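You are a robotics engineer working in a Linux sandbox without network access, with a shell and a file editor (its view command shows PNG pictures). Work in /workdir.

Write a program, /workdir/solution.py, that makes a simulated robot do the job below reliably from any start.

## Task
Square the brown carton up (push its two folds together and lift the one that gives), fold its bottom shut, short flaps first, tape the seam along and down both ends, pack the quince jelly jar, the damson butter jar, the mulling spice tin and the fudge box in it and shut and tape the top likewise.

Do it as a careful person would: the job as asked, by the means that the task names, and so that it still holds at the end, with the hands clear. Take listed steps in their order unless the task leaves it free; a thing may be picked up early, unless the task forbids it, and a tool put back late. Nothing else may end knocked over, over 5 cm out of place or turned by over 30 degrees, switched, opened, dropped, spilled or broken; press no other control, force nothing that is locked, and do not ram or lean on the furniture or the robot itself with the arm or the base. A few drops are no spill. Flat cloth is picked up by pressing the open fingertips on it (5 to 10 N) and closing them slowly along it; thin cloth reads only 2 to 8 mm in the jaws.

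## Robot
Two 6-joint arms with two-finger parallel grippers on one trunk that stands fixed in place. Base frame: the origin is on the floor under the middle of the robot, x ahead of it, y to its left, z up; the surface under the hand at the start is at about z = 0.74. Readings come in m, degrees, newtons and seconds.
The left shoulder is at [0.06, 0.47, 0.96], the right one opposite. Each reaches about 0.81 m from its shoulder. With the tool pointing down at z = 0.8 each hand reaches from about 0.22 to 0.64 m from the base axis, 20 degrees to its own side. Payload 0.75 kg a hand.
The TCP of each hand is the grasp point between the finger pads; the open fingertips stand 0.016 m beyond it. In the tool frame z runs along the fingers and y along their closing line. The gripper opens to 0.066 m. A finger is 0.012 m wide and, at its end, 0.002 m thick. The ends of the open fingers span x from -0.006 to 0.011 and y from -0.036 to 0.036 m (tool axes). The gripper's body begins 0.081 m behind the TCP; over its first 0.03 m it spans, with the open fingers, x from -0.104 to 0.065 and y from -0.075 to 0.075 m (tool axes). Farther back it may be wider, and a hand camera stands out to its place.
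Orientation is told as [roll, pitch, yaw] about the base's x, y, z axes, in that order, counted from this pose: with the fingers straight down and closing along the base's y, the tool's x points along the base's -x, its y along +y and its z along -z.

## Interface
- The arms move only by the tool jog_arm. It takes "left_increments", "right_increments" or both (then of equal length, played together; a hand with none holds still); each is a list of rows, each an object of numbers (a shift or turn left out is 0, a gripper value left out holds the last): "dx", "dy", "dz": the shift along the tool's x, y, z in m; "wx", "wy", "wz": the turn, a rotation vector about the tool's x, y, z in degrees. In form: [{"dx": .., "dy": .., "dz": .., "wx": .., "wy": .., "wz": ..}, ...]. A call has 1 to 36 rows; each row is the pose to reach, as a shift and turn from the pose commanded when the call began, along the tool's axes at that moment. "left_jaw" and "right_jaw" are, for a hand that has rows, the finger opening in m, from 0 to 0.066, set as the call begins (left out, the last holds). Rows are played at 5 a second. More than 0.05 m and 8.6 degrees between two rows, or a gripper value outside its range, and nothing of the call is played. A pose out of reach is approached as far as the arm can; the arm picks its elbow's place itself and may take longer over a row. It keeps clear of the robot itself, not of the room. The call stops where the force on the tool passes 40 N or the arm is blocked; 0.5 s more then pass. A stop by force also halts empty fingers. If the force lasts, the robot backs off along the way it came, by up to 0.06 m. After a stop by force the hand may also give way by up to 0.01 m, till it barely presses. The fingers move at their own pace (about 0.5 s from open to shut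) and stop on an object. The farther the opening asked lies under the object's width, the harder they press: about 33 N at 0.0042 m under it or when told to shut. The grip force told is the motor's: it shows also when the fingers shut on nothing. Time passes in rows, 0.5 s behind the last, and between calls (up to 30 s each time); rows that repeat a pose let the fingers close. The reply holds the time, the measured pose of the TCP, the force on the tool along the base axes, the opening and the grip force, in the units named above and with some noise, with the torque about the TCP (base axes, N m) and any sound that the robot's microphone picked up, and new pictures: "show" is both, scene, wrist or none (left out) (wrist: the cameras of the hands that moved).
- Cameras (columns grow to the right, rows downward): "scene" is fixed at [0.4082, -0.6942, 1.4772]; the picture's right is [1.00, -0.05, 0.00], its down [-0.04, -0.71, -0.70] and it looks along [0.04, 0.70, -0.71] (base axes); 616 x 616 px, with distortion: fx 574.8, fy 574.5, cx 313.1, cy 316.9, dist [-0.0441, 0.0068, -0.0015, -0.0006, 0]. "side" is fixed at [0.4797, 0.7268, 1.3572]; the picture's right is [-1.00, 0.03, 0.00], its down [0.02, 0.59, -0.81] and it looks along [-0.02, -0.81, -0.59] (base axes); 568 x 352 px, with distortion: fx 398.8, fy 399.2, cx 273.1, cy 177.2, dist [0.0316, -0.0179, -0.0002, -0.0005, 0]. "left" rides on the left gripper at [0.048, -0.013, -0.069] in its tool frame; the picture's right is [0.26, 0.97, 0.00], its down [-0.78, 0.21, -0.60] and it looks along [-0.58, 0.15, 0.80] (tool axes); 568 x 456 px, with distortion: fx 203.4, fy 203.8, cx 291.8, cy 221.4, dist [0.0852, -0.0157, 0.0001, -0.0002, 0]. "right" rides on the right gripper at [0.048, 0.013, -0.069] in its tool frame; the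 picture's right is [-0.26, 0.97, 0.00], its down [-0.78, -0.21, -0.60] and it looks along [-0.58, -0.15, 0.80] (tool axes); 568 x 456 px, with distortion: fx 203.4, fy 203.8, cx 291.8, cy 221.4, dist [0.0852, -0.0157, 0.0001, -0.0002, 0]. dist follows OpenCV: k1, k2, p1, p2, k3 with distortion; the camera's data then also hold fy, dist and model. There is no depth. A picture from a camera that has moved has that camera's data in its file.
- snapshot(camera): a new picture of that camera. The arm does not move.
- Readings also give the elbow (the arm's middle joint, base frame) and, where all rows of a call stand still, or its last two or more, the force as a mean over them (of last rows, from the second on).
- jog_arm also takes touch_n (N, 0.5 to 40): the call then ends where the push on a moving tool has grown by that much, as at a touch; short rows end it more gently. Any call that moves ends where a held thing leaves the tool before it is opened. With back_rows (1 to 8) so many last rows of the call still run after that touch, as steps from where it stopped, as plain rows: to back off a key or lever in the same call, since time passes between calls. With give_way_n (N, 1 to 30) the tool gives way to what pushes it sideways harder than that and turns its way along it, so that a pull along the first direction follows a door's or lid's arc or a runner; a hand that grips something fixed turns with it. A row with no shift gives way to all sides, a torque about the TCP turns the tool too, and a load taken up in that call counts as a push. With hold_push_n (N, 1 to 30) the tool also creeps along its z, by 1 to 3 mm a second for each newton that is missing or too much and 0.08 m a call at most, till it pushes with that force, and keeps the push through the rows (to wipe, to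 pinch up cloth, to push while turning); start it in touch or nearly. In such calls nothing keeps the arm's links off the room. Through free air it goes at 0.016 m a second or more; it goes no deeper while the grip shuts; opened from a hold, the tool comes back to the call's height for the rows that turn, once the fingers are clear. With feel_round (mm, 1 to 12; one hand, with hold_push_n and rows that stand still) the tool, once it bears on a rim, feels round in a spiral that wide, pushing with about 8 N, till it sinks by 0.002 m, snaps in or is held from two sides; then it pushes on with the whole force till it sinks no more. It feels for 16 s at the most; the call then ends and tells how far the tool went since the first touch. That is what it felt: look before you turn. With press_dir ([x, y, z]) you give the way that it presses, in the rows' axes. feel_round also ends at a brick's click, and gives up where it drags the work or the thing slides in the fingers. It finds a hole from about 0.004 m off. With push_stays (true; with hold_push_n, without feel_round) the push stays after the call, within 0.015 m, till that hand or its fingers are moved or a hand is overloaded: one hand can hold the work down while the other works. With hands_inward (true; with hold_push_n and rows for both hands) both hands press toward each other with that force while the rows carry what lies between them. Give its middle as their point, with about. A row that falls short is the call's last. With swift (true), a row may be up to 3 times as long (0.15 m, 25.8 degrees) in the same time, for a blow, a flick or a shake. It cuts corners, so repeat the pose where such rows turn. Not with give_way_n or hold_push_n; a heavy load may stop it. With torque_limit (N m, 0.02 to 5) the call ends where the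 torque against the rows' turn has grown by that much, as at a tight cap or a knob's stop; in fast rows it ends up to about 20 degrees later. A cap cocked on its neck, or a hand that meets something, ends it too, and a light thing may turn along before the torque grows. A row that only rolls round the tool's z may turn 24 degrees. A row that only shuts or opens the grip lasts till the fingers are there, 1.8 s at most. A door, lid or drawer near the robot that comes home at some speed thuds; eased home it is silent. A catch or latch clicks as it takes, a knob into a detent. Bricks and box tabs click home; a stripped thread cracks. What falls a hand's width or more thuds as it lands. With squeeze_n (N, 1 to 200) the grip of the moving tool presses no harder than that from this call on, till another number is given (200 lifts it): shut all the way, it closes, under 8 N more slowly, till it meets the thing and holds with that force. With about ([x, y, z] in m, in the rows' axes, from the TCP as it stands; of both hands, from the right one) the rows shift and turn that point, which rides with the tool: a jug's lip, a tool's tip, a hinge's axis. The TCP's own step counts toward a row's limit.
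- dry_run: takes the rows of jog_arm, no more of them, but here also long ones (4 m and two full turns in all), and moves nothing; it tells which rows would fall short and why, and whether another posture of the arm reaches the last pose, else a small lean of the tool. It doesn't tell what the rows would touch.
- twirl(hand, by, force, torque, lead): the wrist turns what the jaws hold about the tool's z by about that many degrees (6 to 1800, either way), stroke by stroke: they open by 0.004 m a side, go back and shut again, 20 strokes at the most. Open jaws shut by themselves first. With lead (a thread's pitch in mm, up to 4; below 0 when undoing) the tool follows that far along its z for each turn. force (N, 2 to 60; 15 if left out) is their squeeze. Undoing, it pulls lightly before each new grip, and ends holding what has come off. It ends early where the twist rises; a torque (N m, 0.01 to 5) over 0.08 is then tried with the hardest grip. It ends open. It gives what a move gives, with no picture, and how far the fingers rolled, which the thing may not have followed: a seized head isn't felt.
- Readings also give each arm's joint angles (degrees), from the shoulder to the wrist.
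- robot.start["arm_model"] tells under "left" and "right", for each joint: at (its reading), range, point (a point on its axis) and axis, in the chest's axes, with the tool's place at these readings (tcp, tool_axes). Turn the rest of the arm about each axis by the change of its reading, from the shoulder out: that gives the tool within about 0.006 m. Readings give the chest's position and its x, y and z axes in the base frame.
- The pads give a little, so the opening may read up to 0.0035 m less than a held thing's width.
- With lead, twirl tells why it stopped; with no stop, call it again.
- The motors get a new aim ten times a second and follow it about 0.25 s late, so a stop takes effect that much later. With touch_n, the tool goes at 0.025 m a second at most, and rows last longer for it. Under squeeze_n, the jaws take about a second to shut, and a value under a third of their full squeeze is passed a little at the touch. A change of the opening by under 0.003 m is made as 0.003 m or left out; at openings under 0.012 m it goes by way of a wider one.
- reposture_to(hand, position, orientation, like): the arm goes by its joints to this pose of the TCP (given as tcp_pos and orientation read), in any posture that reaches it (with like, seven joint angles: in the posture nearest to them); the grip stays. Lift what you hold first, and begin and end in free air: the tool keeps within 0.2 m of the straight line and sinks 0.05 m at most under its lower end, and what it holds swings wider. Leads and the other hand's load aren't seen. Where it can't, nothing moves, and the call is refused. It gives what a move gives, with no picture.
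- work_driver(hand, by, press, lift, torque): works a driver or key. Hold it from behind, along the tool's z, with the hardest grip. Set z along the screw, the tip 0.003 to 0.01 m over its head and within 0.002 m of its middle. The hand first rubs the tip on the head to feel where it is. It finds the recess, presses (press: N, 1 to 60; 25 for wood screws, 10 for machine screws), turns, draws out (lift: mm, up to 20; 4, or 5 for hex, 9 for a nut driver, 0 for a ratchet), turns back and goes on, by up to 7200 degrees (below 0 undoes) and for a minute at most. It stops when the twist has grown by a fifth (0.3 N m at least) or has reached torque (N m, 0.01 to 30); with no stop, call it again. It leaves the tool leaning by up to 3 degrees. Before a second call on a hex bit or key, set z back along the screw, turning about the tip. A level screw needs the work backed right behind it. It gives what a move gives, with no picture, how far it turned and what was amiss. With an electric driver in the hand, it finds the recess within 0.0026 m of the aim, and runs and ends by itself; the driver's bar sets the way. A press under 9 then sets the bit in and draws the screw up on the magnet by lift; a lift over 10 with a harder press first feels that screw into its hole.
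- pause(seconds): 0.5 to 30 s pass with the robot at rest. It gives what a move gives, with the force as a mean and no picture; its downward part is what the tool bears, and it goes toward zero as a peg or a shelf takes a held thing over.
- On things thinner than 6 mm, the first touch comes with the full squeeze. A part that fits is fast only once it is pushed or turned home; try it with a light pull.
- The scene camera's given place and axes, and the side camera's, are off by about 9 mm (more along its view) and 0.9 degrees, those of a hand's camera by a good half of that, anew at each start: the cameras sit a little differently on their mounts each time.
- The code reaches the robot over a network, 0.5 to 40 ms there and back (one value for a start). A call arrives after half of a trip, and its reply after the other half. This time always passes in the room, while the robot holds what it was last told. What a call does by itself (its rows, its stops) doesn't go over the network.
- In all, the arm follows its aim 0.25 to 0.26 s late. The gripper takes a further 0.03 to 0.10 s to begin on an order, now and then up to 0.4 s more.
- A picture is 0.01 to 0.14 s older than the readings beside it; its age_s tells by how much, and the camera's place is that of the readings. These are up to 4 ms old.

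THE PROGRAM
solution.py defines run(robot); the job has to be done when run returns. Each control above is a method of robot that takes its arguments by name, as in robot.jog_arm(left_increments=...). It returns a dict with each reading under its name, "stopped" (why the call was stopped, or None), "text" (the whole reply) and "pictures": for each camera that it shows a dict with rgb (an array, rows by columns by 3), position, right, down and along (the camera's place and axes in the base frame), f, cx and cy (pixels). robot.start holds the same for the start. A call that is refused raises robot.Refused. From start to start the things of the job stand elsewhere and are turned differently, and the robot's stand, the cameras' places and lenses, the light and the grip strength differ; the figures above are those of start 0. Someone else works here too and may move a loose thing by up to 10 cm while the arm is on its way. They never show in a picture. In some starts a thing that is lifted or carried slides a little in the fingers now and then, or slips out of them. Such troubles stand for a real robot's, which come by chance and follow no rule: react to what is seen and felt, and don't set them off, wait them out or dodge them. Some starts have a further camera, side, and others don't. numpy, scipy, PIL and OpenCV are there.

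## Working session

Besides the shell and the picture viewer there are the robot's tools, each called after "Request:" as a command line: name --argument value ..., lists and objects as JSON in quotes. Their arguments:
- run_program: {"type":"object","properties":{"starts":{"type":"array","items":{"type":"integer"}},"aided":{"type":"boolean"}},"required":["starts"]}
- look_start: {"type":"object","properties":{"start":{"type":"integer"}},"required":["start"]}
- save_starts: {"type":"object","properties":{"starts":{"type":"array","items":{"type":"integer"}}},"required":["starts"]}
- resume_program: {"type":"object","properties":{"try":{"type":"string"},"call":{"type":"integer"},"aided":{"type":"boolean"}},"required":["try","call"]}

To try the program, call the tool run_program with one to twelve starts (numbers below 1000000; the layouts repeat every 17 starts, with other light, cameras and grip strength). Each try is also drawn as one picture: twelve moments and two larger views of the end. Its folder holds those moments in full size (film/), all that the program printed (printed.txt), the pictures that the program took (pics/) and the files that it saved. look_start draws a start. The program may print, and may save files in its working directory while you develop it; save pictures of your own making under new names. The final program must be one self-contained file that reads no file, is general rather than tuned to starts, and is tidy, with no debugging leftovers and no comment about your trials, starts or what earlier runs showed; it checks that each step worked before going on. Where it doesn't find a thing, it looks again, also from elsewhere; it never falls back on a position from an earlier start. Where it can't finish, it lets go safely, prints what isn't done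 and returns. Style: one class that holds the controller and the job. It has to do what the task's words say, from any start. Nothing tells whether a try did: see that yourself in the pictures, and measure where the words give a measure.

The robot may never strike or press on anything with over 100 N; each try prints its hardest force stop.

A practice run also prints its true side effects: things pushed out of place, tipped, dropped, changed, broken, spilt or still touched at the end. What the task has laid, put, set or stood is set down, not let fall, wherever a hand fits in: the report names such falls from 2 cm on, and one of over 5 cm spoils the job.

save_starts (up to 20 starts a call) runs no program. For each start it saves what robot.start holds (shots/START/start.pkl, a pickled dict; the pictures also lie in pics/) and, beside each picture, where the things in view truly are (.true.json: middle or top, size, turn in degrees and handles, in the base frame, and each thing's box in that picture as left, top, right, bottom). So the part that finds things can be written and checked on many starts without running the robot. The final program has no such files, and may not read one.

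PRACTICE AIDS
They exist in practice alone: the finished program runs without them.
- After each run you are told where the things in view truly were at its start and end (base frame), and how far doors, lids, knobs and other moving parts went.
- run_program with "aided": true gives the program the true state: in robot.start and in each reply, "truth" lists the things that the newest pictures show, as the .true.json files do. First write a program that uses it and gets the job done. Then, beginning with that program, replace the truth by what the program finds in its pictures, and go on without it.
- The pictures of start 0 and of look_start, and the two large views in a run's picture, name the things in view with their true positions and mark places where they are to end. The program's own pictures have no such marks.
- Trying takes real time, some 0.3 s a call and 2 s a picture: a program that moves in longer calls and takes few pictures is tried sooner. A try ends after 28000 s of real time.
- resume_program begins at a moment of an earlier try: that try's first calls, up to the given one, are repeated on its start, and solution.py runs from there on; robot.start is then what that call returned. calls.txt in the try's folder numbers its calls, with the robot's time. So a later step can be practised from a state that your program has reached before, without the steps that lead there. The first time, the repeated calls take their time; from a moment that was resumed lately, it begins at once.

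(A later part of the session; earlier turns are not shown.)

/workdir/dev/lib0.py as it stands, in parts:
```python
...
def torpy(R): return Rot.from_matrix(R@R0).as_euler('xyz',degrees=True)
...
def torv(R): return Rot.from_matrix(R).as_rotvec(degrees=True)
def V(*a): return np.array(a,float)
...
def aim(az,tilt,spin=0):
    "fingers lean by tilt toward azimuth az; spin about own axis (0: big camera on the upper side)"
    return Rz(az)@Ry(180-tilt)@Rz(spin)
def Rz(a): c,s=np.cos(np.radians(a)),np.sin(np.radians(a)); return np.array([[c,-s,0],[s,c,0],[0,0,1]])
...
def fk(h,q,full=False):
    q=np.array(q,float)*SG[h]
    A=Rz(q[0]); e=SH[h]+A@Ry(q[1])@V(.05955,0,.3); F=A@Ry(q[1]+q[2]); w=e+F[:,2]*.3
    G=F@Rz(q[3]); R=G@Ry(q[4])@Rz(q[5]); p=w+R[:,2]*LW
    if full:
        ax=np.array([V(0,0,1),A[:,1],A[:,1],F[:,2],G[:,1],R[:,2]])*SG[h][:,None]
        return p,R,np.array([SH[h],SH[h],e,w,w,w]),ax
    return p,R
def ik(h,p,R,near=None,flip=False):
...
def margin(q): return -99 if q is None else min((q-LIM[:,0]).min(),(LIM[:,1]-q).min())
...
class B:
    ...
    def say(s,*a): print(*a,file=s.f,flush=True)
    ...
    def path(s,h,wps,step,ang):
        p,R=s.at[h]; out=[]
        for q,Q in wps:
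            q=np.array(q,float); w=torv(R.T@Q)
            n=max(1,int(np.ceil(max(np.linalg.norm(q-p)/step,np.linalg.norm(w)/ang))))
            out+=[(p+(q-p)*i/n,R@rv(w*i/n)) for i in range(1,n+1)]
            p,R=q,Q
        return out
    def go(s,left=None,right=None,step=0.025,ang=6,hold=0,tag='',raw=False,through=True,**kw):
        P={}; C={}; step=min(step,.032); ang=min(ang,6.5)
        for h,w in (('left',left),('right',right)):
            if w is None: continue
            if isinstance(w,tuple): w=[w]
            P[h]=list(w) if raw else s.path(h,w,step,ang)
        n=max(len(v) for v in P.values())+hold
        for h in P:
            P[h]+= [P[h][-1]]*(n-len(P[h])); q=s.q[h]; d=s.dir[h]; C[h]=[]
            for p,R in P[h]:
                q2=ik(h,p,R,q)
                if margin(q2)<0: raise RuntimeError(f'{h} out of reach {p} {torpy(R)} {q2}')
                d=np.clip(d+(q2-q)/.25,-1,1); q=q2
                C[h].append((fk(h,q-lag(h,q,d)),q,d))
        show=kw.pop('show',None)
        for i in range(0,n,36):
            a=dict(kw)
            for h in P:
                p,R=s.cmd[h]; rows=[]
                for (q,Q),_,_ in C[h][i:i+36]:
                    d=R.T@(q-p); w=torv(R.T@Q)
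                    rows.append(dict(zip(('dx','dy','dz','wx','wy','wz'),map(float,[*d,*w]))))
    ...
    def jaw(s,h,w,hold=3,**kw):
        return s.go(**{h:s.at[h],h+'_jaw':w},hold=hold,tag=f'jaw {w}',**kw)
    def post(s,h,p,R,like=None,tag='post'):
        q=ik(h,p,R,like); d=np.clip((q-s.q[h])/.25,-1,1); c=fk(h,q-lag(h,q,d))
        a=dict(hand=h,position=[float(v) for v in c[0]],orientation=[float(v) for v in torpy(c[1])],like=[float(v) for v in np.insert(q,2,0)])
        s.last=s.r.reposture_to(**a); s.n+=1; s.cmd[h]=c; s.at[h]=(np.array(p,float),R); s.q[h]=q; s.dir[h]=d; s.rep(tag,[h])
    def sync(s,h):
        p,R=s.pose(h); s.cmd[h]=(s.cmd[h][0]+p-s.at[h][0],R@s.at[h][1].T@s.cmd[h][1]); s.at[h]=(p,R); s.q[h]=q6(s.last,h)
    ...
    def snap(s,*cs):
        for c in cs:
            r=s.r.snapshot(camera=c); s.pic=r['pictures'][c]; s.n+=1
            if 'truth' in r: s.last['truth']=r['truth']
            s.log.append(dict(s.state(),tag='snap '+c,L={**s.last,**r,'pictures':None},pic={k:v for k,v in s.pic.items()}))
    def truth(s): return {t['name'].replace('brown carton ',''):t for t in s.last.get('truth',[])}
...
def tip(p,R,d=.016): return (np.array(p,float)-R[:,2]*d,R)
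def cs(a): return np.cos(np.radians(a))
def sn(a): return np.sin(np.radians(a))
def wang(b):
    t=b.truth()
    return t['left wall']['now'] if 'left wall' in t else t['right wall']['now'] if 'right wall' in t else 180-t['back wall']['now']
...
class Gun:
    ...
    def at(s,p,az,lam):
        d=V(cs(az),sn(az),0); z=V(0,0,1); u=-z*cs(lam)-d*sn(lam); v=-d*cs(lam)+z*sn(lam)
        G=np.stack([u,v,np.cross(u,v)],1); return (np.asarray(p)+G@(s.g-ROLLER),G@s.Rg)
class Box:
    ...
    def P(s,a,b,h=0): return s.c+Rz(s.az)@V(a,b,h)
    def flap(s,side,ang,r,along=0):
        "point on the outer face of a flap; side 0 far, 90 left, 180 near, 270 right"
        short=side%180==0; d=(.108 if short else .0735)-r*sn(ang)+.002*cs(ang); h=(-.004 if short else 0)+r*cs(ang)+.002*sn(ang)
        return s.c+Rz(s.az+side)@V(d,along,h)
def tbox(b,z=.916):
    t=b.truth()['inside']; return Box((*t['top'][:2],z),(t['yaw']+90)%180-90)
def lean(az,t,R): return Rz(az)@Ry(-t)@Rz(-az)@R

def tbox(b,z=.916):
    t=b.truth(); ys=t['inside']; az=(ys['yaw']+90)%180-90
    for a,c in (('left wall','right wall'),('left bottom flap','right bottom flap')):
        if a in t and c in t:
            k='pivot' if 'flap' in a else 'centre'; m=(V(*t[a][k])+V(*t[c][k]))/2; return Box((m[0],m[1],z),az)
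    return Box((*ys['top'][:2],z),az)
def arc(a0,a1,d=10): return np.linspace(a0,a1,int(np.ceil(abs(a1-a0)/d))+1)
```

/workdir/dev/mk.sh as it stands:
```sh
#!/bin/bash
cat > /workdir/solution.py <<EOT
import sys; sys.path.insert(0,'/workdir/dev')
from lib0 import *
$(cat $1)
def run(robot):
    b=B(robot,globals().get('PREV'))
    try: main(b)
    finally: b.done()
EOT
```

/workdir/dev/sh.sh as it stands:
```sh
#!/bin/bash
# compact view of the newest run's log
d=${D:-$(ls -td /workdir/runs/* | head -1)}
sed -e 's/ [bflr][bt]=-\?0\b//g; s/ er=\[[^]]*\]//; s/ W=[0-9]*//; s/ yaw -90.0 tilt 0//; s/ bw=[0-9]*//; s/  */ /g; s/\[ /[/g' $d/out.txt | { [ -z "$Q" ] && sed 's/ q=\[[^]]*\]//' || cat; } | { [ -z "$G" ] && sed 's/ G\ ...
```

View /workdir/runs/023_start1/film.png

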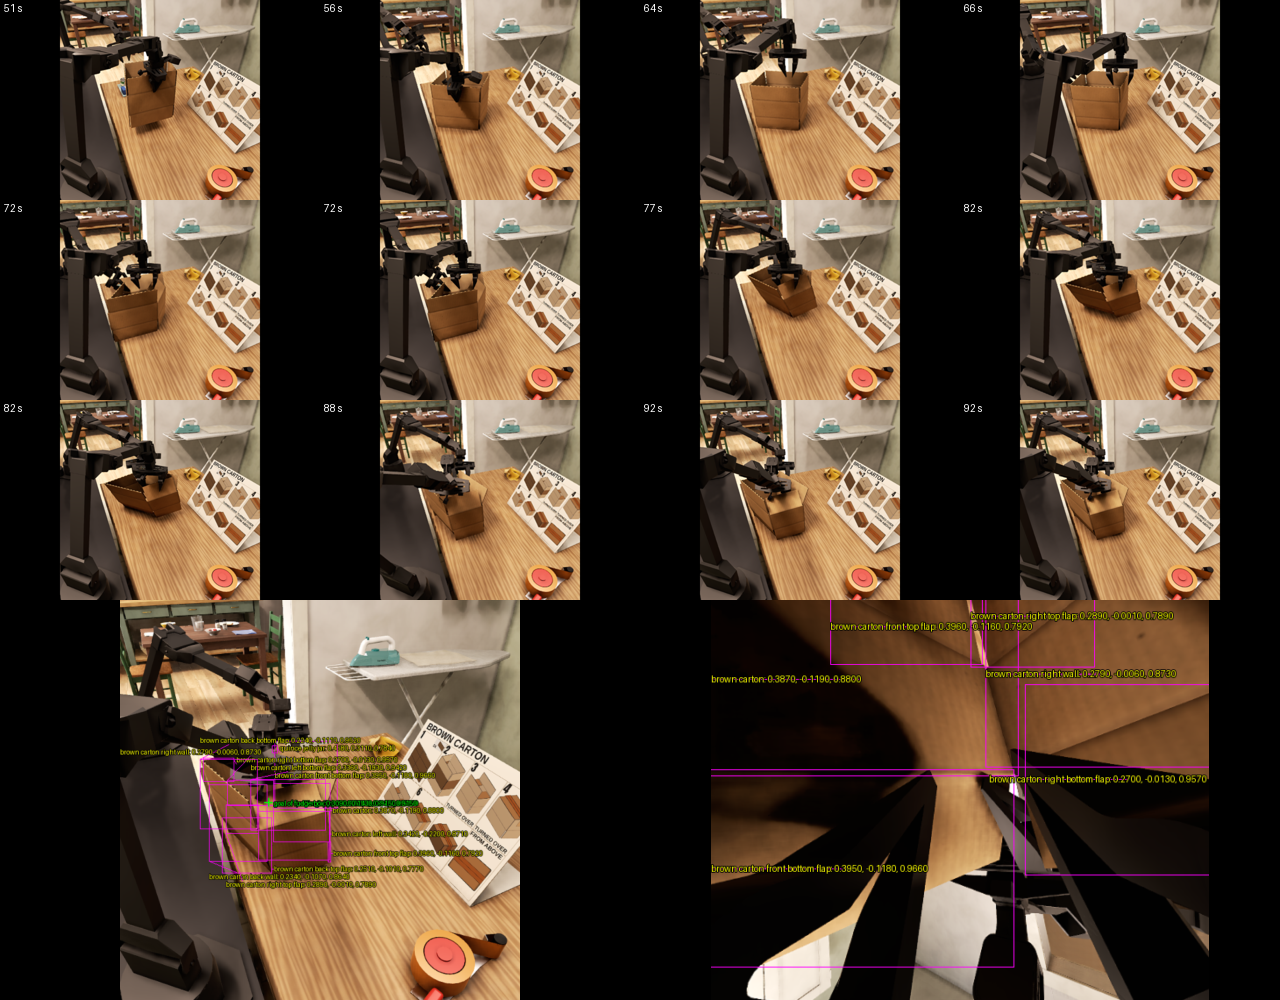

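```bash
cd /workdir; cat > dev/e19.py <<'EOF'
PREV=('021_start1',31,31)
over=lambda P,h: (P[0]+V(0,0,h),P[1])
def main(b):
    fake='Fake' in str(b.r)
    b.post('left',*tip((.2,.17,1.03),aim(-45,45))); b.sync('right')
    A=-30; c=(.365,-.10,.916)
    W=lambda a,h: tip(Box(c,a).P(-.013,-.073,h),aim(a,0,0))
    b.go(right=[W(a,.015) for a in range(0,151,30)],tag='turn')
    b.go(right=W(150,-.011),step=.01,tag='set down')
    X=Box(c,A)
    if not fake: X=tbox(b)
    b.say('box',X.c,X.az); A=X.az; X=Box(X.P(.014,0),A)
    RL=aim(A,50)
    ls=lambda a: tip(X.flap(180,a,np.interp(a,(0,100),(.055,.042)),.01),RL)
    b.go(left=[over(ls(-45),.06),ls(-45)],left_jaw=.04,tag='before'); b.snap('scene')
    for a0,a1 in ((-35,-15),(-5,0),(10,20),(30,40),(50,60),(70,80),(90,100)): b.go(left=[ls(a) for a in arc(a0,a1)],tag=f'short {a1}')
    b.snap('scene','right')
    b.go(left=[ls(a) for a in arc(90,60)],tag='back')
    b.jaw('right',.03,hold=2); b.go(right=over(b.at['right'],.105),tag='out')
    if not fake: X=tbox(b); A=X.az
    b.say('box',X.c,X.az)
    RR=aim(A,0,-90)
    def rs(a): p,R=tip(X.flap(0,a,np.interp(a,(0,80),(.055,.066)),-.015),RR); return (p-Rz(A)@V(.035,0,0),R)
    def rs(a): p,R=tip(X.flap(0,a,.055,-.015),RR); return (p+Rz(A)@V(.035,0,0),R)
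    b.go(right=[tip(X.P(.17,0,.10),RR),rs(-25)],right_jaw=.066,tag='far')
    for a0,a1 in ((-15,0),(10,20),(30,40),(50,60),(70,90)): b.go(right=[rs(a) for a in arc(a0,a1)],tag=f'far {a1}')
    b.snap('scene','right')
EOF
bash dev/mk.sh dev/e19.py; cat dev/fake.py; python dev/fake.py 1 | tail -30
```

```text
"offline reach check of solution.py with an ideal robot"
import sys,runpy,os,copy; sys.path.insert(0,'/workdir/dev')
from lib0 import *
import lib0
class Fake:
    class Refused(Exception): pass
    def __init__(s,prev):
        if prev:
            lg=[e for e in pickle.load(open(f'/workdir/runs/{prev[0]}/log.pkl','rb')) if e['n']<=prev[1]]
            s.start=copy.deepcopy(lg[-1]['L']); s.cmd=dict(lg[-1]['cmd'])
        else:
            k=sys.argv[1] if len(sys.argv)>1 else '0'
            s.start=pickle.load(open(f'/workdir/shots/{k}/start.pkl','rb')); lg=[]
            s.start['truth']=json.load(open(f'/workdir/shots/{k}/pics/000_scene.true.json'))['things']
            s.cmd={h:(np.array(s.start[h+'_tcp_pos']),R0) for h in H}
        s.L={k:v for k,v in s.start.items() if k!='pictures'}; s.L['text']=''; s.t0=s.L['time']
    def rep(s,dt):
        s.L=dict(s.L); s.L['time']=round(s.L['time']+dt,1)
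        for h in H:
            s.L[h+'_tcp_pos']=list(s.cmd[h][0]); s.L[h+'_orientation']=list(torpy(s.cmd[h][1]))
            q=ik(h,*s.cmd[h],q6(s.L,h))
            if q is not None: s.L[h+'_joint angles']=list(np.insert(q,2,0))
        return s.L
    def jog_arm(s,**a):
        for h in H:
            if h+'_increments' not in a: continue
            p,R=s.cmd[h]; pp,pR=p,R; n=len(a[h+'_increments'])
            for r in a[h+'_increments']:
                q=p+R@V(r['dx'],r['dy'],r['dz']); Q=R@rv([r['wx'],r['wy'],r['wz']])
                assert np.linalg.norm(q-pp)<.05 and np.linalg.norm(torv(pR.T@Q))<8.6,('row too long',q-pp,torv(pR.T@Q))
                pp,pR=q,Q
            s.cmd[h]=(pp,pR)
        return s.rep(n*.2+.55)
    def reposture_to(s,hand,position,orientation,like=None):
        s.cmd[hand]=(np.array(position),rpy(*orientation)); s.L[hand+'_joint angles']=like
        assert margin(np.array(like)[[0,1,3,4,5,6]])>0,like
        return s.rep(2.5)
    def pause(s,seconds): return s.rep(seconds)
    def snapshot(s,camera): return {'pictures':{camera:{}}}
os.makedirs('/tmp/fk',exist_ok=True); os.chdir('/tmp/fk')
g=runpy.run_path('/workdir/solution.py'); r=Fake(g.get('PREV')); g['run'](r); print('ok, sim s',round(r.L['time']-r.t0))Traceback (most recent call last):
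  File "/workdir/dev/fake.py", line 41, in <module>
    g=runpy.run_path('/workdir/solution.py'); r=Fake(g.get('PREV')); g['run'](r); print('ok, sim s',round(r.L['time']-r.t0))
                                                                     ~~~~~~~~^^^
  File "/workdir/solution.py", line 32, in run
    try: main(b)
         ~~~~^^^
  File "/workdir/solution.py", line 21, in main
    b.jaw('right',.03,hold=2); b.go(right=over(b.at['right'],.105),tag='out')
                               ~~~~^^^^^^^^^^^^^^^^^^^^^^^^^^^^^^^^^^^^^^^^^^
  File "/workdir/dev/lib0.py", line 105, in go
    if margin(q2)<0: raise RuntimeError(f'{h} out of reach {p} {torpy(R)} {q2}')
                     ^^^^^^^^^^^^^^^^^^^^^^^^^^^^^^^^^^^^^^^^^^^^^^^^^^^^^^^^^^^
RuntimeError: right out of reach [ 0.4128 -0.0433  1.026 ] [  0.  -0. 150.] None
```

```bash
cd /workdir; python - <<'EOF'
s=open('dev/e19.py').read()
s=s.replace("b.jaw('right',.03,hold=2); b.go(right=over(b.at['right'],.105),tag='out')",
"b.jaw('right',.05,hold=2); b.go(right=[tip(X.P(0,.068,.04),lean(A+90,6,aim(150,0))),tip(X.P(0,.06,.10),lean(A+90,15,aim(150,0)))],tag='out')")
s=s.replace("    def rs(a): p,R=tip(X.flap(0,a,.055,-.015),RR); return (p+Rz(A)@V(.035,0,0),R)\n","")
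s=s.replace("np.interp(a,(0,80),(.055,.066))","np.interp(a,(20,100),(.055,.07))")
s=s.replace("[tip(X.P(.17,0,.10),RR),rs(-25)]","[tip(X.P(.03,0,.10),lean(A+90,8,aim(A+150,0))),tip(X.P(.10,-.015,.10),lean(A+90,5,RR)),rs(-10)]")
s=s.replace("((-15,0),(10,20),(30,40),(50,60),(70,90)): b.go(right=[rs(a) for a in arc(a0,a1)],tag=f'far {a1}')",
"((0,20),(30,40),(50,60)): b.go(right=[rs(a) for a in arc(a0,a1)],tag=f'far {a1}')\n    for a0,a1 in ((70,80),(90,105)): b.go(right=[rs(a) for a in arc(a0,a1)],left=[ls(min(a+15,108)) for a in arc(a0,a1)],tag=f'both {a1}')")
open('dev/e19.py','w').write(s)
EOF
bash dev/mk.sh dev/e19.py; python dev/fake.py 1 | tail -30; D=/tmp/fk Q=1 C=400 bash dev/sh.sh | sed 's/C\[[^|]*//'
```

```text
ok, sim s 34

[32] post t=54.8 | l p=[0.191 0.178 1.047] e=[-1 0 6] F=[6 -3 -1] w=0.0401 g=0 q=[81 -31 133 -36 44 55] | > 
[33] turn t=61.1 | r p=[0.411 -0.041 0.953] e=[-2 2 6] F=[2 2 5] w=0.0026 g=33 q=[51 45 41 0 93 -100] | > 
[34] set down t=62.2 | r p=[0.411 -0.042 0.927] e=[-2 2 6] F=[2 2 5] w=0.0026 g=33 q=[51 44 47 0 88 -100] | >  |box [0.365 -0.1 0.916] -30
[35] before t=65.2 | l p=[0.232 -0.037 0.963] e=[-1 -1 3] F=[6 -3 -1] w=0.0401 g=0 q=[85 20 95 -59 47 90] | > 
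[37] short -15 t=66.4 | l p=[0.255 -0.05 0.983] e=[1 -3 8] F=[6 -3 -1] w=0.0401 g=0 q=[82 22 89 -55 47 84] | > 
[38] short 0 t=67.4 | l p=[0.267 -0.058 0.985] e=[1 -3 8] F=[6 -3 -1] w=0.0401 g=0 q=[81 23 87 -54 47 81] | > 
[39] short 20 t=68.4 | l p=[0.283 -0.067 0.981] e=[1 -3 9] F=[6 -3 -1] w=0.0401 g=0 q=[79 25 84 -53 46 79] | > 
[40] short 40 t=69.4 | l p=[0.296 -0.074 0.971] e=[1 -3 9] F=[6 -3 -1] w=0.0401 g=0 q=[78 28 82 -53 45 79] | > 
[41] short 60 t=70.4 | l p=[0.304 -0.079 0.958] e=[2 -4 10] F=[6 -3 -1] w=0.0401 g=0 q=[77 30 81 -55 43 80] | > 
[42] short 80 t=71.4 | l p=[0.307 -0.079 0.939] e=[1 -2 7] F=[6 -3 -1] w=0.0401 g=0 q=[76 32 81 -56 42 82] | > 
[43] short 100 t=72.4 | l p=[0.305 -0.077 0.922] e=[0 -1 5] F=[6 -3 -1] w=0.0401 g=0 q=[77 33 83 -59 41 85] | > 
[46] back t=73.8 | l p=[0.303 -0.078 0.977] e=[0 -2 29] F=[6 -3 -1] w=0.0401 g=0 q=[77 28 81 -54 44 80] | > 
[47] jaw 0.05 t=75.0 | r p=[0.411 -0.042 0.927] e=[-2 2 6] F=[2 2 5] w=0.0026 g=33 q=[51 44 47 0 88 -100] | > 
[48] out t=76.8 | r p=[0.402 -0.06 1.051] e=[-3 -2 19] F=[2 2 5] w=0.0026 g=33 q=[49 24 59 3 80 -102] | >  |box [0.3771 -0.107 0.916 ] -30
[49] far t=81.3 | r p=[0.442 -0.161 0.983] e=[-1 1 1] F=[2 2 5] w=0.0026 g=33 q=[39 28 66 0 87 -21] | > 
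[50] far 20 t=82.5 | r p=[0.417 -0.148 0.997] e=[-1 0 17] F=[2 2 5] w=0.0026 g=33 q=[42 23 69 0 85 -18] | > 
[51] far 40 t=83.5 | r p=[0.4 -0.138 0.991] e=[-1 0 16] F=[2 2 5] w=0.0026 g=33 q=[44 22 72 0 83 -16] | > 
[52] far 60 t=84.5 | r p=[0.386 -0.129 0.977] e=[-1 0 16] F=[2 2 5] w=0.0026 g=33 q=[46 22 76 0 80 -14] | > 
[53] both 80 t=85.5 | l p=[0.306 -0.078 0.925] e=[1 -1 5] F=[6 -3 -1] w=0.0401 g=0 q=[76 33 83 -58 41 84] | r p=[0.376 -0.123 0.95 ] e=[-1 1 8] F=[2 2 5] w=0.0026 g=33 q=[48 23 79 0 77 -12] | > 
[54] both 105 t=86.7 | l p=[0.303 -0.077 0.916] e=[0 -1 5] F=[6 -3 -1] w=0.0401 g=0 q=[77 33 84 -60 40 87] | r p=[0.373 -0.122 0.912] e=[-1 0 0] F=[2 2 5] w=0.0026 g=33 q=[48 25 83 0 72 -12] | > 
```

Request:
resume_program --try "021_start1" --call 31 --aided true

```text
start 1: the program crashed; ended at 76 s after 17 calls; force stops 0; side effects: none; picture: runs/024_start1/film.png
truly, at the start (base frame, m): brown carton middle [0.42, -0.14, 0.742], turned -90.0 degrees; quince jelly jar middle [0.458, 0.311, 0.784], turned -84.0 degrees; brown carton inside top [0.375, -0.14, 0.818], turned -90.0 degrees; damson butter jar middle [0.459, 0.221, 0.784], turned -84.0 degrees; mulling spice tin middle [0.358, 0.31, 0.773], turned -98.0 degrees; fudge box middle [0.359, 0.22, 0.766], turned -87.0 degrees; brown carton left bottom flap middle [0.335, -0.105, 0.748], turned to 0.0 degrees (shut 90.0, open 0.0); brown carton front bottom flap middle [0.331, -0.14, 0.742], turned to 0.0 degrees (shut 90.0, open 0.0); preserves board middle [0.409, 0.265, 0.744], turned -90.0 degrees; brown carton left wall middle [0.42, -0.105, 0.748], turned to 2.0 degrees (shut 90.0, open 0.0); brown carton back bottom flap middle [0.331, -0.29, 0.751],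 turned to 0.0 degrees (shut 90.0, open 0.0); brown carton right bottom flap middle [0.335, -0.325, 0.744], turned to -0.0 degrees (shut 90.0, open 0.0); brown carton back wall middle [0.42, -0.29, 0.751], turned to 178.0 degrees (shut 90.0, open 0.0); brown carton left top flap middle [0.505, -0.105, 0.748], turned to 0.0 degrees (shut 90.0, open 0.0); brown carton front top flap middle [0.509, -0.14, 0.742], turned to 0.0 degrees (shut 90.0, open 0.0); brown carton right wall middle [0.42, -0.325, 0.744], turned to 2.0 degrees (shut 90.0, open 0.0)
truly, at the end (base frame, m): brown carton middle [0.426, -0.196, 0.866], turned -18.0 degrees; quince jelly jar middle [0.458, 0.311, 0.784], turned -84.0 degrees; damson butter jar middle [0.459, 0.221, 0.784], turned -84.0 degrees; mulling spice tin middle [0.358, 0.31, 0.773], turned -98.0 degrees; fudge box middle [0.359, 0.22, 0.766], turned -87.0 degrees; brown carton left bottom flap middle [0.342, -0.087, 0.951], turned to 1.5 degrees (shut 90.0, open 0.0); brown carton left wall middle [0.341, -0.087, 0.866], turned to 92.1 degrees (shut 90.0, open 0.0); brown carton back bottom flap middle [0.469, -0.048, 0.955], turned to -0.5 degrees (shut 90.0, open 0.0); brown carton front bottom flap middle [0.426, -0.196, 0.955], turned to 0.1 degrees (shut 90.0, open 0.0); brown carton left top flap middle [0.341, -0.087, 0.782], turned to -0.1 degrees (shut 90.0, open 0.0); brown carton back wall middle [0.469, -0.048, 0.866], turned to 87.9 degrees (shut 90.0, open 0.0); brown carton right bottom flap middle [0.553, -0.157, 0.951], turned to -0.0 degrees (shut 90.0, open 0.0); brown carton back top flap middle [0.469, -0.049, 0.778], turned to 0.6 degrees (shut 90.0, open 0.0); brown carton front top flap middle [0.426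, -0.196, 0.778], turned to 0.4 degrees (shut 90.0, open 0.0); brown carton right wall middle [0.553, -0.157, 0.866], turned to 92.1 degrees (shut 90.0, open 0.0); brown carton right top flap middle [0.553, -0.157, 0.782], turned to -0.0 degrees (shut 90.0, open 0.0)
truly, parts that move: brown carton left bottom flap turns from 90 (shut) to 0 (open) degrees: 0 at the start, -0.1 to 8.1 on the way, 1.5 at the end; brown carton front bottom flap turns from 90 (shut) to 0 (open) degrees: 0 at the start, 0 to 0.1 on the way, 0.1 at the end; brown carton left wall turns from 90 (shut) to 0 (open) degrees: 2 at the start, 2 to 133.3 on the way, 92.1 at the end; brown carton back bottom flap turns from 90 (shut) to 0 (open) degrees: 0 at the start, -2 to 0.7 on the way, -0.5 at the end; brown carton right bottom flap turns from 90 (shut) to 0 (open) degrees: -0 at the start, -0 to -0 on the way, -0 at the end; brown carton back wall turns from 90 (shut) to 0 (open) degrees: 178 at the start, 46.7 to 178 on the way, 87.9 at the end; brown carton left top flap turns from 90 (shut) to 0 (open) degrees: 0 at the start, -0.1 to 0 on the way, -0.1 at the end; brown carton front top flap turns from 90 (shut) to 0 (open) degrees: 0 at the start, 0 to 1.2 on the way, 0.4 at the end
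Traceback (most recent call last):
  File "solution.py", line 32, in run
    try: main(b)
         ~~~~^^^
  File "solution.py", line 22, in main
    if not fake: X=tbox(b); A=X.az
                   ~~~~^^^
  File "/workdir/dev/lib0.py", line 190, in tbox
    t=b.truth(); ys=t['inside']; az=(ys['yaw']+90)%180-90
                    ~^^^^^^^^^^
KeyError: 'inside'
```

```bash
cd /workdir; sed -i "s/grep -v '^ > stopped'/grep -v '^ > stop'/" dev/sh.sh; bash dev/sh.sh; python dev/mont.py n=3 w=420
```

```text
[32] post t=54.3 C[0.41, -0.037, 0.87] yaw -180.0 tilt 90 bb=1 lw=78 rw=78  | l p=[0.192 0.176 1.04 ] e=[1 -2 -1] F=[5 -11 3] w=0.0401 g=0
[33] turn t=60.6 C[0.318, -0.158, 0.884] yaw -30.0 tilt 89 bb=1 lw=76 rw=76  | r p=[0.412 -0.043 0.947] e=[0 0 0] F=[-18 -22 -7] w=0.0026 g=33
[34] set down t=61.7 C[0.321, -0.16, 0.866] yaw -29.0 tilt 90 bb=1 bt=1 lw=78 rw=78  | r p=[0.415 -0.043 0.925] e=[2 1 4] F=[15 18 13] w=0.0026 g=32 |box [0.3715 -0.1025 0.916 ] -29.0
[35] before t=64.7 C[0.321, -0.16, 0.866] yaw -29.0 tilt 90 bb=1 bt=1 lw=78 rw=78  | l p=[0.238 -0.041 0.961] e=[-1 0 2] F=[0 -4 6] w=0.0401 g=0
[37] short -15 t=65.8 C[0.336, -0.172, 0.866] yaw -29.0 tilt 90 bb=1 bt=1 lb=2 lw=85 rw=85  | l p=[0.257 -0.052 0.975] e=[-3 0 0] F=[-3 18 -2] w=0.0401 g=0
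[38] short 0 t=66.7 C[0.349, -0.18, 0.866] yaw -29.0 tilt 90 bb=1 bt=1 lb=6 lw=91 rw=91  | l p=[0.268 -0.059 0.977] e=[-4 -1 0] F=[-6 18 -2] w=0.0401 g=0
[39] short 20 t=67.6 C[0.388, -0.194, 0.866] yaw -29.0 tilt 90 ft=1 lb=8 lw=107 rw=107  | l p=[0.283 -0.068 0.973] e=[-5 0 1] F=[-6 18 -1] w=0.0398 g=0
[40] short 40 t=68.6 C[0.42, -0.197, 0.866] yaw -29.0 tilt 90 bb=-2 ft=1 lb=8 lw=119 rw=119  | l p=[0.294 -0.076 0.963] e=[-6 -2 1] F=[-8 18 1] w=0.0398 g=0
[41] short 60 t=69.5 C[0.442, -0.196, 0.866] yaw -29.0 tilt 90 bb=-2 ft=1 lb=6 lw=128 rw=128  | l p=[0.302 -0.082 0.95 ] e=[-7 -3 2] F=[-8 18 2] w=0.0398 g=0
[42] short 80 t=70.4 C[0.453, -0.194, 0.866] yaw -29.0 tilt 90 bb=-1 ft=1 lb=4 lw=132 rw=132  | l p=[0.306 -0.086 0.938] e=[-6 -6 6] F=[-4 -4 8] w=0.0398 g=0
[43] short 100 t=71.3 C[0.457, -0.193, 0.866] yaw -29.0 tilt 90 bb=-1 bt=1 lb=2 lw=133 rw=133  | l p=[0.306 -0.084 0.922] e=[-4 -4 5] F=[-2 -4 6] w=0.0396 g=0
[46] back t=72.8 C[0.456, -0.193, 0.866] yaw -29.0 tilt 90 bb=-1 bt=1 lb=2 lw=133 rw=133  | l p=[0.305 -0.079 0.939] e=[-3 0 -8] F=[-1 2 -10] w=0.0398 g=0
[47] jaw 0.05 t=74.7 C[0.428, -0.192, 0.866] yaw -21.0 tilt 90 bb=-1 bt=1 lb=2 lw=97 rw=97  | r p=[0.415 -0.043 0.925] e=[2 0 4] F=[3 3 1] w=0.0499 g=0
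[48] out t=76.5 C[0.426, -0.196, 0.866] yaw -18.0 tilt 90 bt=1 lb=2 lw=92 rw=92  | r p=[0.41 -0.059 1.029] e=[-1 2 -2] F=[14 18 6] w=0.0499 g=0
3
```

View /tmp/m.png

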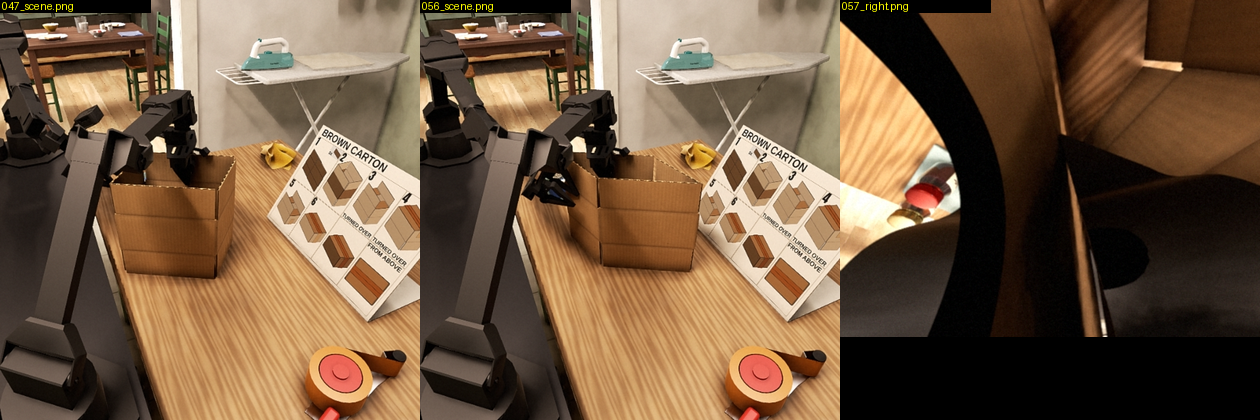

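```bash
cd /workdir; cat >> dev/lib0.py <<'EOF'

def tbox(b,z=.916):
    t=b.truth()['brown carton']; a=t['yaw']+wang(b)
    return Box((t['centre'][0]+.0765*cs(a),t['centre'][1]+.0765*sn(a),z),(t['yaw']+90)%180-90)
def over(P,h): return (P[0]+V(0,0,h),P[1])
EOF
cat > dev/e20.py <<'EOF'
PREV=('021_start1',31,31)
def main(b):
    fake='Fake' in str(b.r)
    b.post('left',*tip((.2,.17,1.03),aim(-45,45))); b.sync('right')
    A=-35; c=(.355,-.10,.916)
    W=lambda a,h: tip(Box(c,a).P(-.013,-.073,h),aim(a,0,0))
    b.go(right=[W(a,.015) for a in arc(0,180+A,30)],tag='turn')
    b.go(right=W(180+A,-.011),step=.01,tag='set down')
    X=Box(c,A)
    if not fake: X=tbox(b)
    A=X.az; X=Box(X.P(.014,0),A); RL=aim(A,50)
    S=lambda a,h=.015: tip(X.P(a,-.035,h),RL)
    b.go(left=[S(-.16,.07),S(-.15),S(-.125)],left_jaw=.0,tag='before')
    b.go(left=S(-.075),step=.012,tag='shear'); b.go(left=[S(-.15),S(-.15,.055)],step=.015,left_jaw=.04,tag='back')
    b.jaw('right',.05,hold=2); b.go(right=[tip(X.P(0,.068,.04),lean(A+90,6,aim(180+A,0))),tip(X.P(0,.06,.10),lean(A+90,15,aim(180+A,0)))],tag='out')
    if not fake: b.snap('scene'); X=tbox(b); A=X.az
    b.say('box',X.c,X.az)
    RR=aim(A,0,-90); RL=aim(A,50)
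    def rs(a): p,R=tip(X.flap(0,a,np.interp(a,(20,100),(.055,.072)),np.interp(a,(40,90),(0,-.02))),RR); return (p-Rz(A)@V(.035,0,0),R)
    ls=lambda a: tip(X.flap(180,a,np.interp(a,(0,100),(.055,.042))),RL)
    b.go(right=[tip(X.P(.03,0,.10),lean(A+90,8,aim(A+150,0))),tip(X.P(.10,0,.10),lean(A+90,5,RR)),rs(-15)],left=ls(-15),right_jaw=.066,tag='far')
    for a0,a1 in ((-5,5),(15,25),(35,50),(60,80),(90,105)): b.go(right=[rs(a) for a in arc(a0,a1)],left=[ls(a) for a in arc(a0,a1)],tag=f'both {a1}')
    b.snap('scene','right')
    b.go(left=[tip(X.P(-.16,0,.05),RL)],tag='left out')
    if not fake: X=tbox(b); A=X.az
    def ll(a):
        R=aim(A-75,np.interp(a,(10,85),(92,58))); k=np.interp(a,(0,90),(.025,-.02)); 
        return tip(X.flap(90,a,.075)+Rz(A)@V(0,-k,np.interp(a,(0,60,90),(.002,0,-.004))),R)
    b.go(left=[tip(X.P(-.17,.13,.10),aim(A-35,65)),tip(X.P(-.04,.12,.11),aim(A-70,88)),over(ll(0),.03)],tag='round'); b.snap('left')
    for a0,a1 in ((0,0),(8,16),(24,32),(40,50)): b.go(left=[ll(a) for a in arc(a0,a1,8)],step=.012,tag=f'long {a1}')
    b.snap('scene','right')
    b.go(right=tip(X.P(0,-.06,.11),RR),right_jaw=.04,tag='right out')
    b.go(left=[ll(a) for a in arc(60,92)],tag='long 92')
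    RR=aim(A+90,45); rl=lambda a: tip(X.flap(270,a,.05),RR)
    b.go(right=[tip(X.P(0,-.12,.11),aim(A+90,30)),rl(-30)],tag='round')
    for a0,a1 in ((-20,20),(30,60),(70,96)): b.go(right=[rl(a) for a in arc(a0,a1)],tag=f'long {a1}')
    b.snap('scene')
    b.go(right=[rl(a) for a in (70,50,30)]+[tip(X.P(0,-.15,.1),RR)],left=[ll(70),ll(50),tip(X.P(-.04,.14,.1),aim(A-70,70))],tag='away'); b.snap('scene')
EOF
bash dev/mk.sh dev/e20.py; python dev/fake.py 1 | tail -30; D=/tmp/fk Q=1 C=400 bash dev/sh.sh | sed 's/C\[[^|]*//; s/ e=[^q]*/ /g'
```

```text
ok, sim s 52

[32] post t=54.8 | l p=[0.191 0.178 1.047] q=[81 -31 133 -36 44 55] | > 
[33] turn t=60.9 | r p=[0.406 -0.045 0.953] q=[51 42 46 0 91 -95] | > 
[34] set down t=62.0 | r p=[0.405 -0.046 0.923] q=[51 42 51 0 86 -95] | > 
[35] before t=65.3 | l p=[0.235 -0.062 0.949] q=[84 24 93 -60 41 88] | > 
[36] shear t=66.8 | l p=[0.276 -0.09 0.95 ] q=[79 30 83 -55 40 79] | > 
[37] back t=69.0 | l p=[0.213 -0.045 1.005] q=[86 16 94 -56 46 84] | > 
[38] jaw 0.05 t=70.2 | r p=[0.405 -0.046 0.923] q=[51 42 51 0 86 -95] | > 
[39] out t=72.0 | r p=[0.396 -0.064 1.05 ] q=[50 23 62 2 78 -96] | >  |box [0.3665 -0.108 0.916 ] -35
[40] far t=76.5 | l p=[0.256 -0.029 0.994] q=[80 15 98 -57 41 82] | r p=[0.439 -0.158 0.981] q=[40 27 66 0 86 -16] | > 
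[41] both 5 t=77.5 | l p=[0.271 -0.044 0.984] q=[79 19 93 -55 40 79] | r p=[0.423 -0.148 1. ] q=[42 24 67 0 86 -14] | > 
[42] both 25 t=78.5 | l p=[0.286 -0.054 0.978] q=[77 22 90 -54 39 77] | r p=[0.407 -0.137 0.996] q=[44 23 69 0 85 -11] | > 
[43] both 50 t=79.7 | l p=[0.299 -0.063 0.964] q=[76 25 88 -55 37 78] | r p=[0.385 -0.127 0.985] q=[47 22 74 0 82 -9] | > 
[44] both 80 t=80.9 | l p=[0.305 -0.066 0.939] q=[75 28 88 -58 35 81] | r p=[0.362 -0.124 0.957] q=[49 20 82 0 76 -6] | > 
[45] both 105 t=82.1 | l p=[0.302 -0.064 0.917] q=[75 29 90 -62 34 86] | r p=[0.357 -0.126 0.911] q=[49 23 87 0 70 -6] | > 
[48] left out t=83.6 | l p=[0.224 -0.008 0.993] q=[84 11 104 -59 43 87] | > 
[49] round t=87.8 | l p=[0.401 -0.053 1.033] q=[39 44 68 -80 -73 65] | > 
[51] long 0 t=89.0 | l p=[0.399 -0.052 0.999] q=[39 47 70 -79 -74 61] | > 
[52] long 16 t=90.0 | l p=[0.393 -0.063 1.021] q=[41 44 68 -82 -71 63] | > 
[53] long 32 t=91.0 | l p=[0.386 -0.072 1.015] q=[42 43 67 -89 -66 69] | > 
[54] long 50 t=92.2 | l p=[0.382 -0.081 1.003] q=[44 42 65 -98 -63 75] | > 
[57] right out t=94.0 | r p=[0.331 -0.158 1.058] q=[49 9 79 0 90 -6] | > 
[58] long 92 t=95.5 | l p=[0.382 -0.081 0.925] q=[46 47 61 -117 -59 87] | > 
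[59] round t=97.7 | r p=[0.303 -0.2 0.968] q=[44 -17 138 29 17 -36] | > 
[60] long 20 t=99.2 | r p=[0.329 -0.162 0.979] q=[46 -10 129 24 17 -30] | > 
[61] long 60 t=100.5 | r p=[0.344 -0.139 0.958] q=[47 -3 126 28 13 -34] | > 
[62] long 96 t=101.8 | r p=[0.345 -0.137 0.923] q=[47 2 128 47 8 -53] | > 
[64] away t=104.3 | l p=[0.415 0.047 1.042] q=[31 26 83 -104 -69 75] | r p=[0.273 -0.242 1.03 ] q=[40 -34 138 19 34 -27] | > 
```

```bash
cd /workdir; python - <<'EOF'
s=open('dev/e20.py').read()
s=s.replace("[tip(X.P(-.17,.13,.10),aim(A-35,65)),tip(X.P(-.04,.12,.11),aim(A-70,88)),over(ll(0),.03)]","[tip(X.P(-.17,.13,.11),aim(A-35,40)),tip(X.P(-.05,.13,.11),aim(A-70,55)),over(ll(0),.03)]")
s=s.replace("RR=aim(A+90,45)","RR=aim(A+90,30)")
open('dev/e20.py','w').write(s)
EOF
bash dev/mk.sh dev/e20.py; python dev/fake.py 1 | tail -30; D=/tmp/fk Q=1 C=400 bash dev/sh.sh | sed 's/C\[[^|]*//; s/ e=[^q]*/ /g' | tail -13
```

```text
ok, sim s 53
[48] left out t=83.6 | l p=[0.224 -0.008 0.993] q=[84 11 104 -59 43 87] | > 
[49] round t=88.3 | l p=[0.4 -0.053 1.033] q=[39 44 68 -80 -73 65] | > 
[51] long 0 t=89.5 | l p=[0.399 -0.052 0.999] q=[39 47 70 -79 -74 61] | > 
[52] long 16 t=90.5 | l p=[0.393 -0.063 1.021] q=[41 44 68 -82 -71 63] | > 
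[53] long 32 t=91.5 | l p=[0.386 -0.072 1.015] q=[42 43 67 -89 -66 69] | > 
[54] long 50 t=92.7 | l p=[0.382 -0.081 1.003] q=[44 42 65 -98 -63 75] | > 
[57] right out t=94.5 | r p=[0.331 -0.158 1.058] q=[49 9 79 0 90 -6] | > 
[58] long 92 t=96.0 | l p=[0.382 -0.081 0.925] q=[46 47 61 -117 -59 87] | > 
[59] round t=98.2 | r p=[0.303 -0.196 0.97 ] q=[46 -12 126 8 37 -15] | > 
[60] long 20 t=99.8 | r p=[0.33 -0.16 0.981] q=[47 -5 117 6 38 -12] | > 
[61] long 60 t=101.1 | r p=[0.346 -0.137 0.961] q=[48 1 114 6 35 -12] | > 
[62] long 96 t=102.4 | r p=[0.347 -0.133 0.926] q=[48 5 116 8 30 -13] | > 
[64] away t=105.0 | l p=[0.415 0.047 1.042] q=[31 26 83 -104 -69 75] | r p=[0.274 -0.239 1.034] q=[43 -26 126 8 51 -15] | > 
```

```bash
cd /workdir; python - <<'EOF'
s=open('dev/lib0.py').read()
s=s.replace("    def go(s,left=None,right=None,step=0.025,ang=6,hold=0,tag='',raw=False,through=True,**kw):",
'''    def jpath(s,h,wps,step,ang):
        q=s.q[h]; out=[]
        for p,R in wps:
            q2=ik(h,np.array(p,float),R,flip=q[4]<0)
            if margin(q2)<0: raise RuntimeError(f'{h} out of reach {p} {torpy(R)} {q2}')
            T=np.linspace(0,1,41); F=[fk(h,q+(q2-q)*t) for t in T]
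            c=np.r_[0,np.cumsum([max(np.linalg.norm(b[0]-a[0])/step,np.linalg.norm(torv(a[1].T@b[1]))/ang,np.abs(q2-q).max()/40/12) for a,b in zip(F,F[1:])])]
            n=max(1,int(np.ceil(c[-1]))); out+=[fk(h,q+(q2-q)*t) for t in np.interp(np.arange(1,n+1)/n*c[-1],c,T)]; q=q2
        return out
    def go(s,left=None,right=None,step=0.025,ang=6,hold=0,tag='',raw=False,through=True,joint=False,**kw):''')
s=s.replace("P[h]=list(w) if raw else s.path(h,w,step,ang)","P[h]=list(w) if raw else (s.jpath if joint else s.path)(h,w,step,ang)")
s=s.replace("                d=np.clip(d+(q2-q)/.25,-1,1); q=q2\n","                if np.abs(q2-q).max()>16: s.say('   > FAST JOINT',h,q.round(),q2.round())\n                d=np.clip(d+(q2-q)/.25,-1,1); q=q2\n")
open('dev/lib0.py','w').write(s)
s=open('dev/e20.py').read()
s=s.replace("[tip(X.P(-.17,.13,.11),aim(A-35,40)),tip(X.P(-.05,.13,.11),aim(A-70,55)),over(ll(0),.03)],","[tip(X.P(-.16,.10,.12),aim(A-30,30)),tip(X.P(-.05,.13,.12),aim(A-70,65)),over(ll(0),.03)],joint=True,")
open('dev/e20.py','w').write(s)
EOF
bash dev/mk.sh dev/e20.py; python dev/fake.py 1 | tail -30; D=/tmp/fk Q=1 C=400 bash dev/sh.sh | sed 's/C\[[^|]*//; s/ e=[^q]*/ /g' | tail -13; grep FAST /tmp/fk/out.txt
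```

```text
ok, sim s 53
[48] left out t=83.6 | l p=[0.224 -0.008 0.993] q=[84 11 104 -59 43 87] | > 
[49] round t=89.1 | l p=[0.4 -0.053 1.033] q=[39 44 68 -80 -73 65] | > 
[51] long 0 t=90.2 | l p=[0.399 -0.052 0.999] q=[39 47 70 -79 -74 61] | > 
[52] long 16 t=91.2 | l p=[0.393 -0.063 1.021] q=[41 44 68 -82 -71 63] | > 
[53] long 32 t=92.2 | l p=[0.386 -0.072 1.015] q=[42 43 67 -89 -66 69] | > 
[54] long 50 t=93.4 | l p=[0.382 -0.081 1.003] q=[44 42 65 -98 -63 75] | > 
[57] right out t=95.2 | r p=[0.331 -0.158 1.058] q=[49 9 79 0 90 -6] | > 
[58] long 92 t=96.8 | l p=[0.382 -0.081 0.925] q=[46 47 61 -117 -59 87] | > 
[59] round t=99.0 | r p=[0.303 -0.196 0.97 ] q=[46 -12 126 8 37 -15] | > 
[60] long 20 t=100.5 | r p=[0.33 -0.16 0.981] q=[47 -5 117 6 38 -12] | > 
[61] long 60 t=101.8 | r p=[0.346 -0.137 0.961] q=[48 1 114 6 35 -12] | > 
[62] long 96 t=103.1 | r p=[0.347 -0.133 0.926] q=[48 5 116 8 30 -13] | > 
[64] away t=105.6 | l p=[0.415 0.047 1.042] q=[31 26 83 -104 -69 75] | r p=[0.274 -0.239 1.034] q=[43 -26 126 8 51 -15] | > 
```

Request:
resume_program --try "021_start1" --call 31 --aided true

```text
start 1: the program ran to its end; ended at 106 s after 35 calls; force stops 0; side effects: none; picture: runs/025_start1/film.png
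truly, at the start (base frame, m): brown carton middle [0.42, -0.14, 0.742], turned -90.0 degrees; quince jelly jar middle [0.458, 0.311, 0.784], turned -84.0 degrees; brown carton inside top [0.375, -0.14, 0.818], turned -90.0 degrees; damson butter jar middle [0.459, 0.221, 0.784], turned -84.0 degrees; mulling spice tin middle [0.358, 0.31, 0.773], turned -98.0 degrees; fudge box middle [0.359, 0.22, 0.766], turned -87.0 degrees; brown carton left bottom flap middle [0.335, -0.105, 0.748], turned to 0.0 degrees (shut 90.0, open 0.0); brown carton front bottom flap middle [0.331, -0.14, 0.742], turned to 0.0 degrees (shut 90.0, open 0.0); preserves board middle [0.409, 0.265, 0.744], turned -90.0 degrees; brown carton left wall middle [0.42, -0.105, 0.748], turned to 2.0 degrees (shut 90.0, open 0.0); brown carton back bottom flap middle [0.331, -0.29, 0.751], turned to 0.0 degrees (shut 90.0, open 0.0); brown carton right bottom flap middle [0.335, -0.325, 0.744], turned to -0.0 degrees (shut 90.0, open 0.0); brown carton back wall middle [0.42, -0.29, 0.751], turned to 178.0 degrees (shut 90.0, open 0.0); brown carton left top flap middle [0.505, -0.105, 0.748], turned to 0.0 degrees (shut 90.0, open 0.0); brown carton front top flap middle [0.509, -0.14, 0.742], turned to 0.0 degrees (shut 90.0, open 0.0); brown carton right wall middle [0.42, -0.325, 0.744], turned to 2.0 degrees (shut 90.0, open 0.0)
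truly, at the end (base frame, m): brown carton middle [0.309, -0.243, 0.866], turned -24.0 degrees; quince jelly jar middle [0.458, 0.311, 0.784], turned -84.0 degrees; brown carton inside top [0.34, -0.173, 0.911], turned -24.0 degrees; damson butter jar middle [0.459, 0.221, 0.784], turned -84.0 degrees; mulling spice tin middle [0.358, 0.31, 0.773], turned -98.0 degrees; fudge box middle [0.359, 0.22, 0.766], turned -87.0 degrees; brown carton front bottom flap middle [0.309, -0.244, 0.955], turned to -1.5 degrees (shut 90.0, open 0.0); brown carton left bottom flap middle [0.271, -0.144, 0.929], turned to 65.2 degrees (shut 90.0, open 0.0); brown carton back bottom flap middle [0.373, -0.111, 0.955], turned to 10.9 degrees (shut 90.0, open 0.0); brown carton right bottom flap middle [0.41, -0.202, 0.915], turned to 86.7 degrees (shut 90.0, open 0.0); brown carton back wall middle [0.376, -0.105, 0.866], turned to 92.3 degrees (shut 90.0, open 0.0); brown carton left wall middle [0.24, -0.129, 0.866], turned to 87.7 degrees (shut 90.0, open 0.0); brown carton right wall middle [0.445, -0.218, 0.866], turned to 87.7 degrees (shut 90.0, open 0.0); brown carton front top flap middle [0.309, -0.242, 0.778], turned to 1.6 degrees (shut 90.0, open 0.0); brown carton back top flap middle [0.376, -0.104, 0.778], turned to -1.1 degrees (shut 90.0, open 0.0); brown carton left top flap middle [0.24, -0.129, 0.782], turned to -0.1 degrees (shut 90.0, open 0.0)
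truly, parts that move: brown carton left bottom flap turns from 90 (shut) to 0 (open) degrees: 0 at the start, -0.1 to 101.5 on the way, 65.2 at the end; brown carton front bottom flap turns from 90 (shut) to 0 (open) degrees: 0 at the start, -1.5 to 0.1 on the way, -1.5 at the end; brown carton left wall turns from 90 (shut) to 0 (open) degrees: 2 at the start, 2 to 117.8 on the way, 87.7 at the end; brown carton back bottom flap turns from 90 (shut) to 0 (open) degrees: 0 at the start, 0 to 31.8 on the way, 10.9 at the end; brown carton right bottom flap turns from 90 (shut) to 0 (open) degrees: -0 at the start, -0 to 108.2 on the way, 86.7 at the end; brown carton back wall turns from 90 (shut) to 0 (open) degrees: 178 at the start, 62.2 to 178 on the way, 92.3 at the end; brown carton left top flap turns from 90 (shut) to 0 (open) degrees: 0 at the start, -0.1 to 0 on the way, -0.1 at the end; brown carton front top flap turns from 90 (shut) to 0 (open) degrees: 0 at the start, 0 to 3.8 on the way, 1.6 at the end
```

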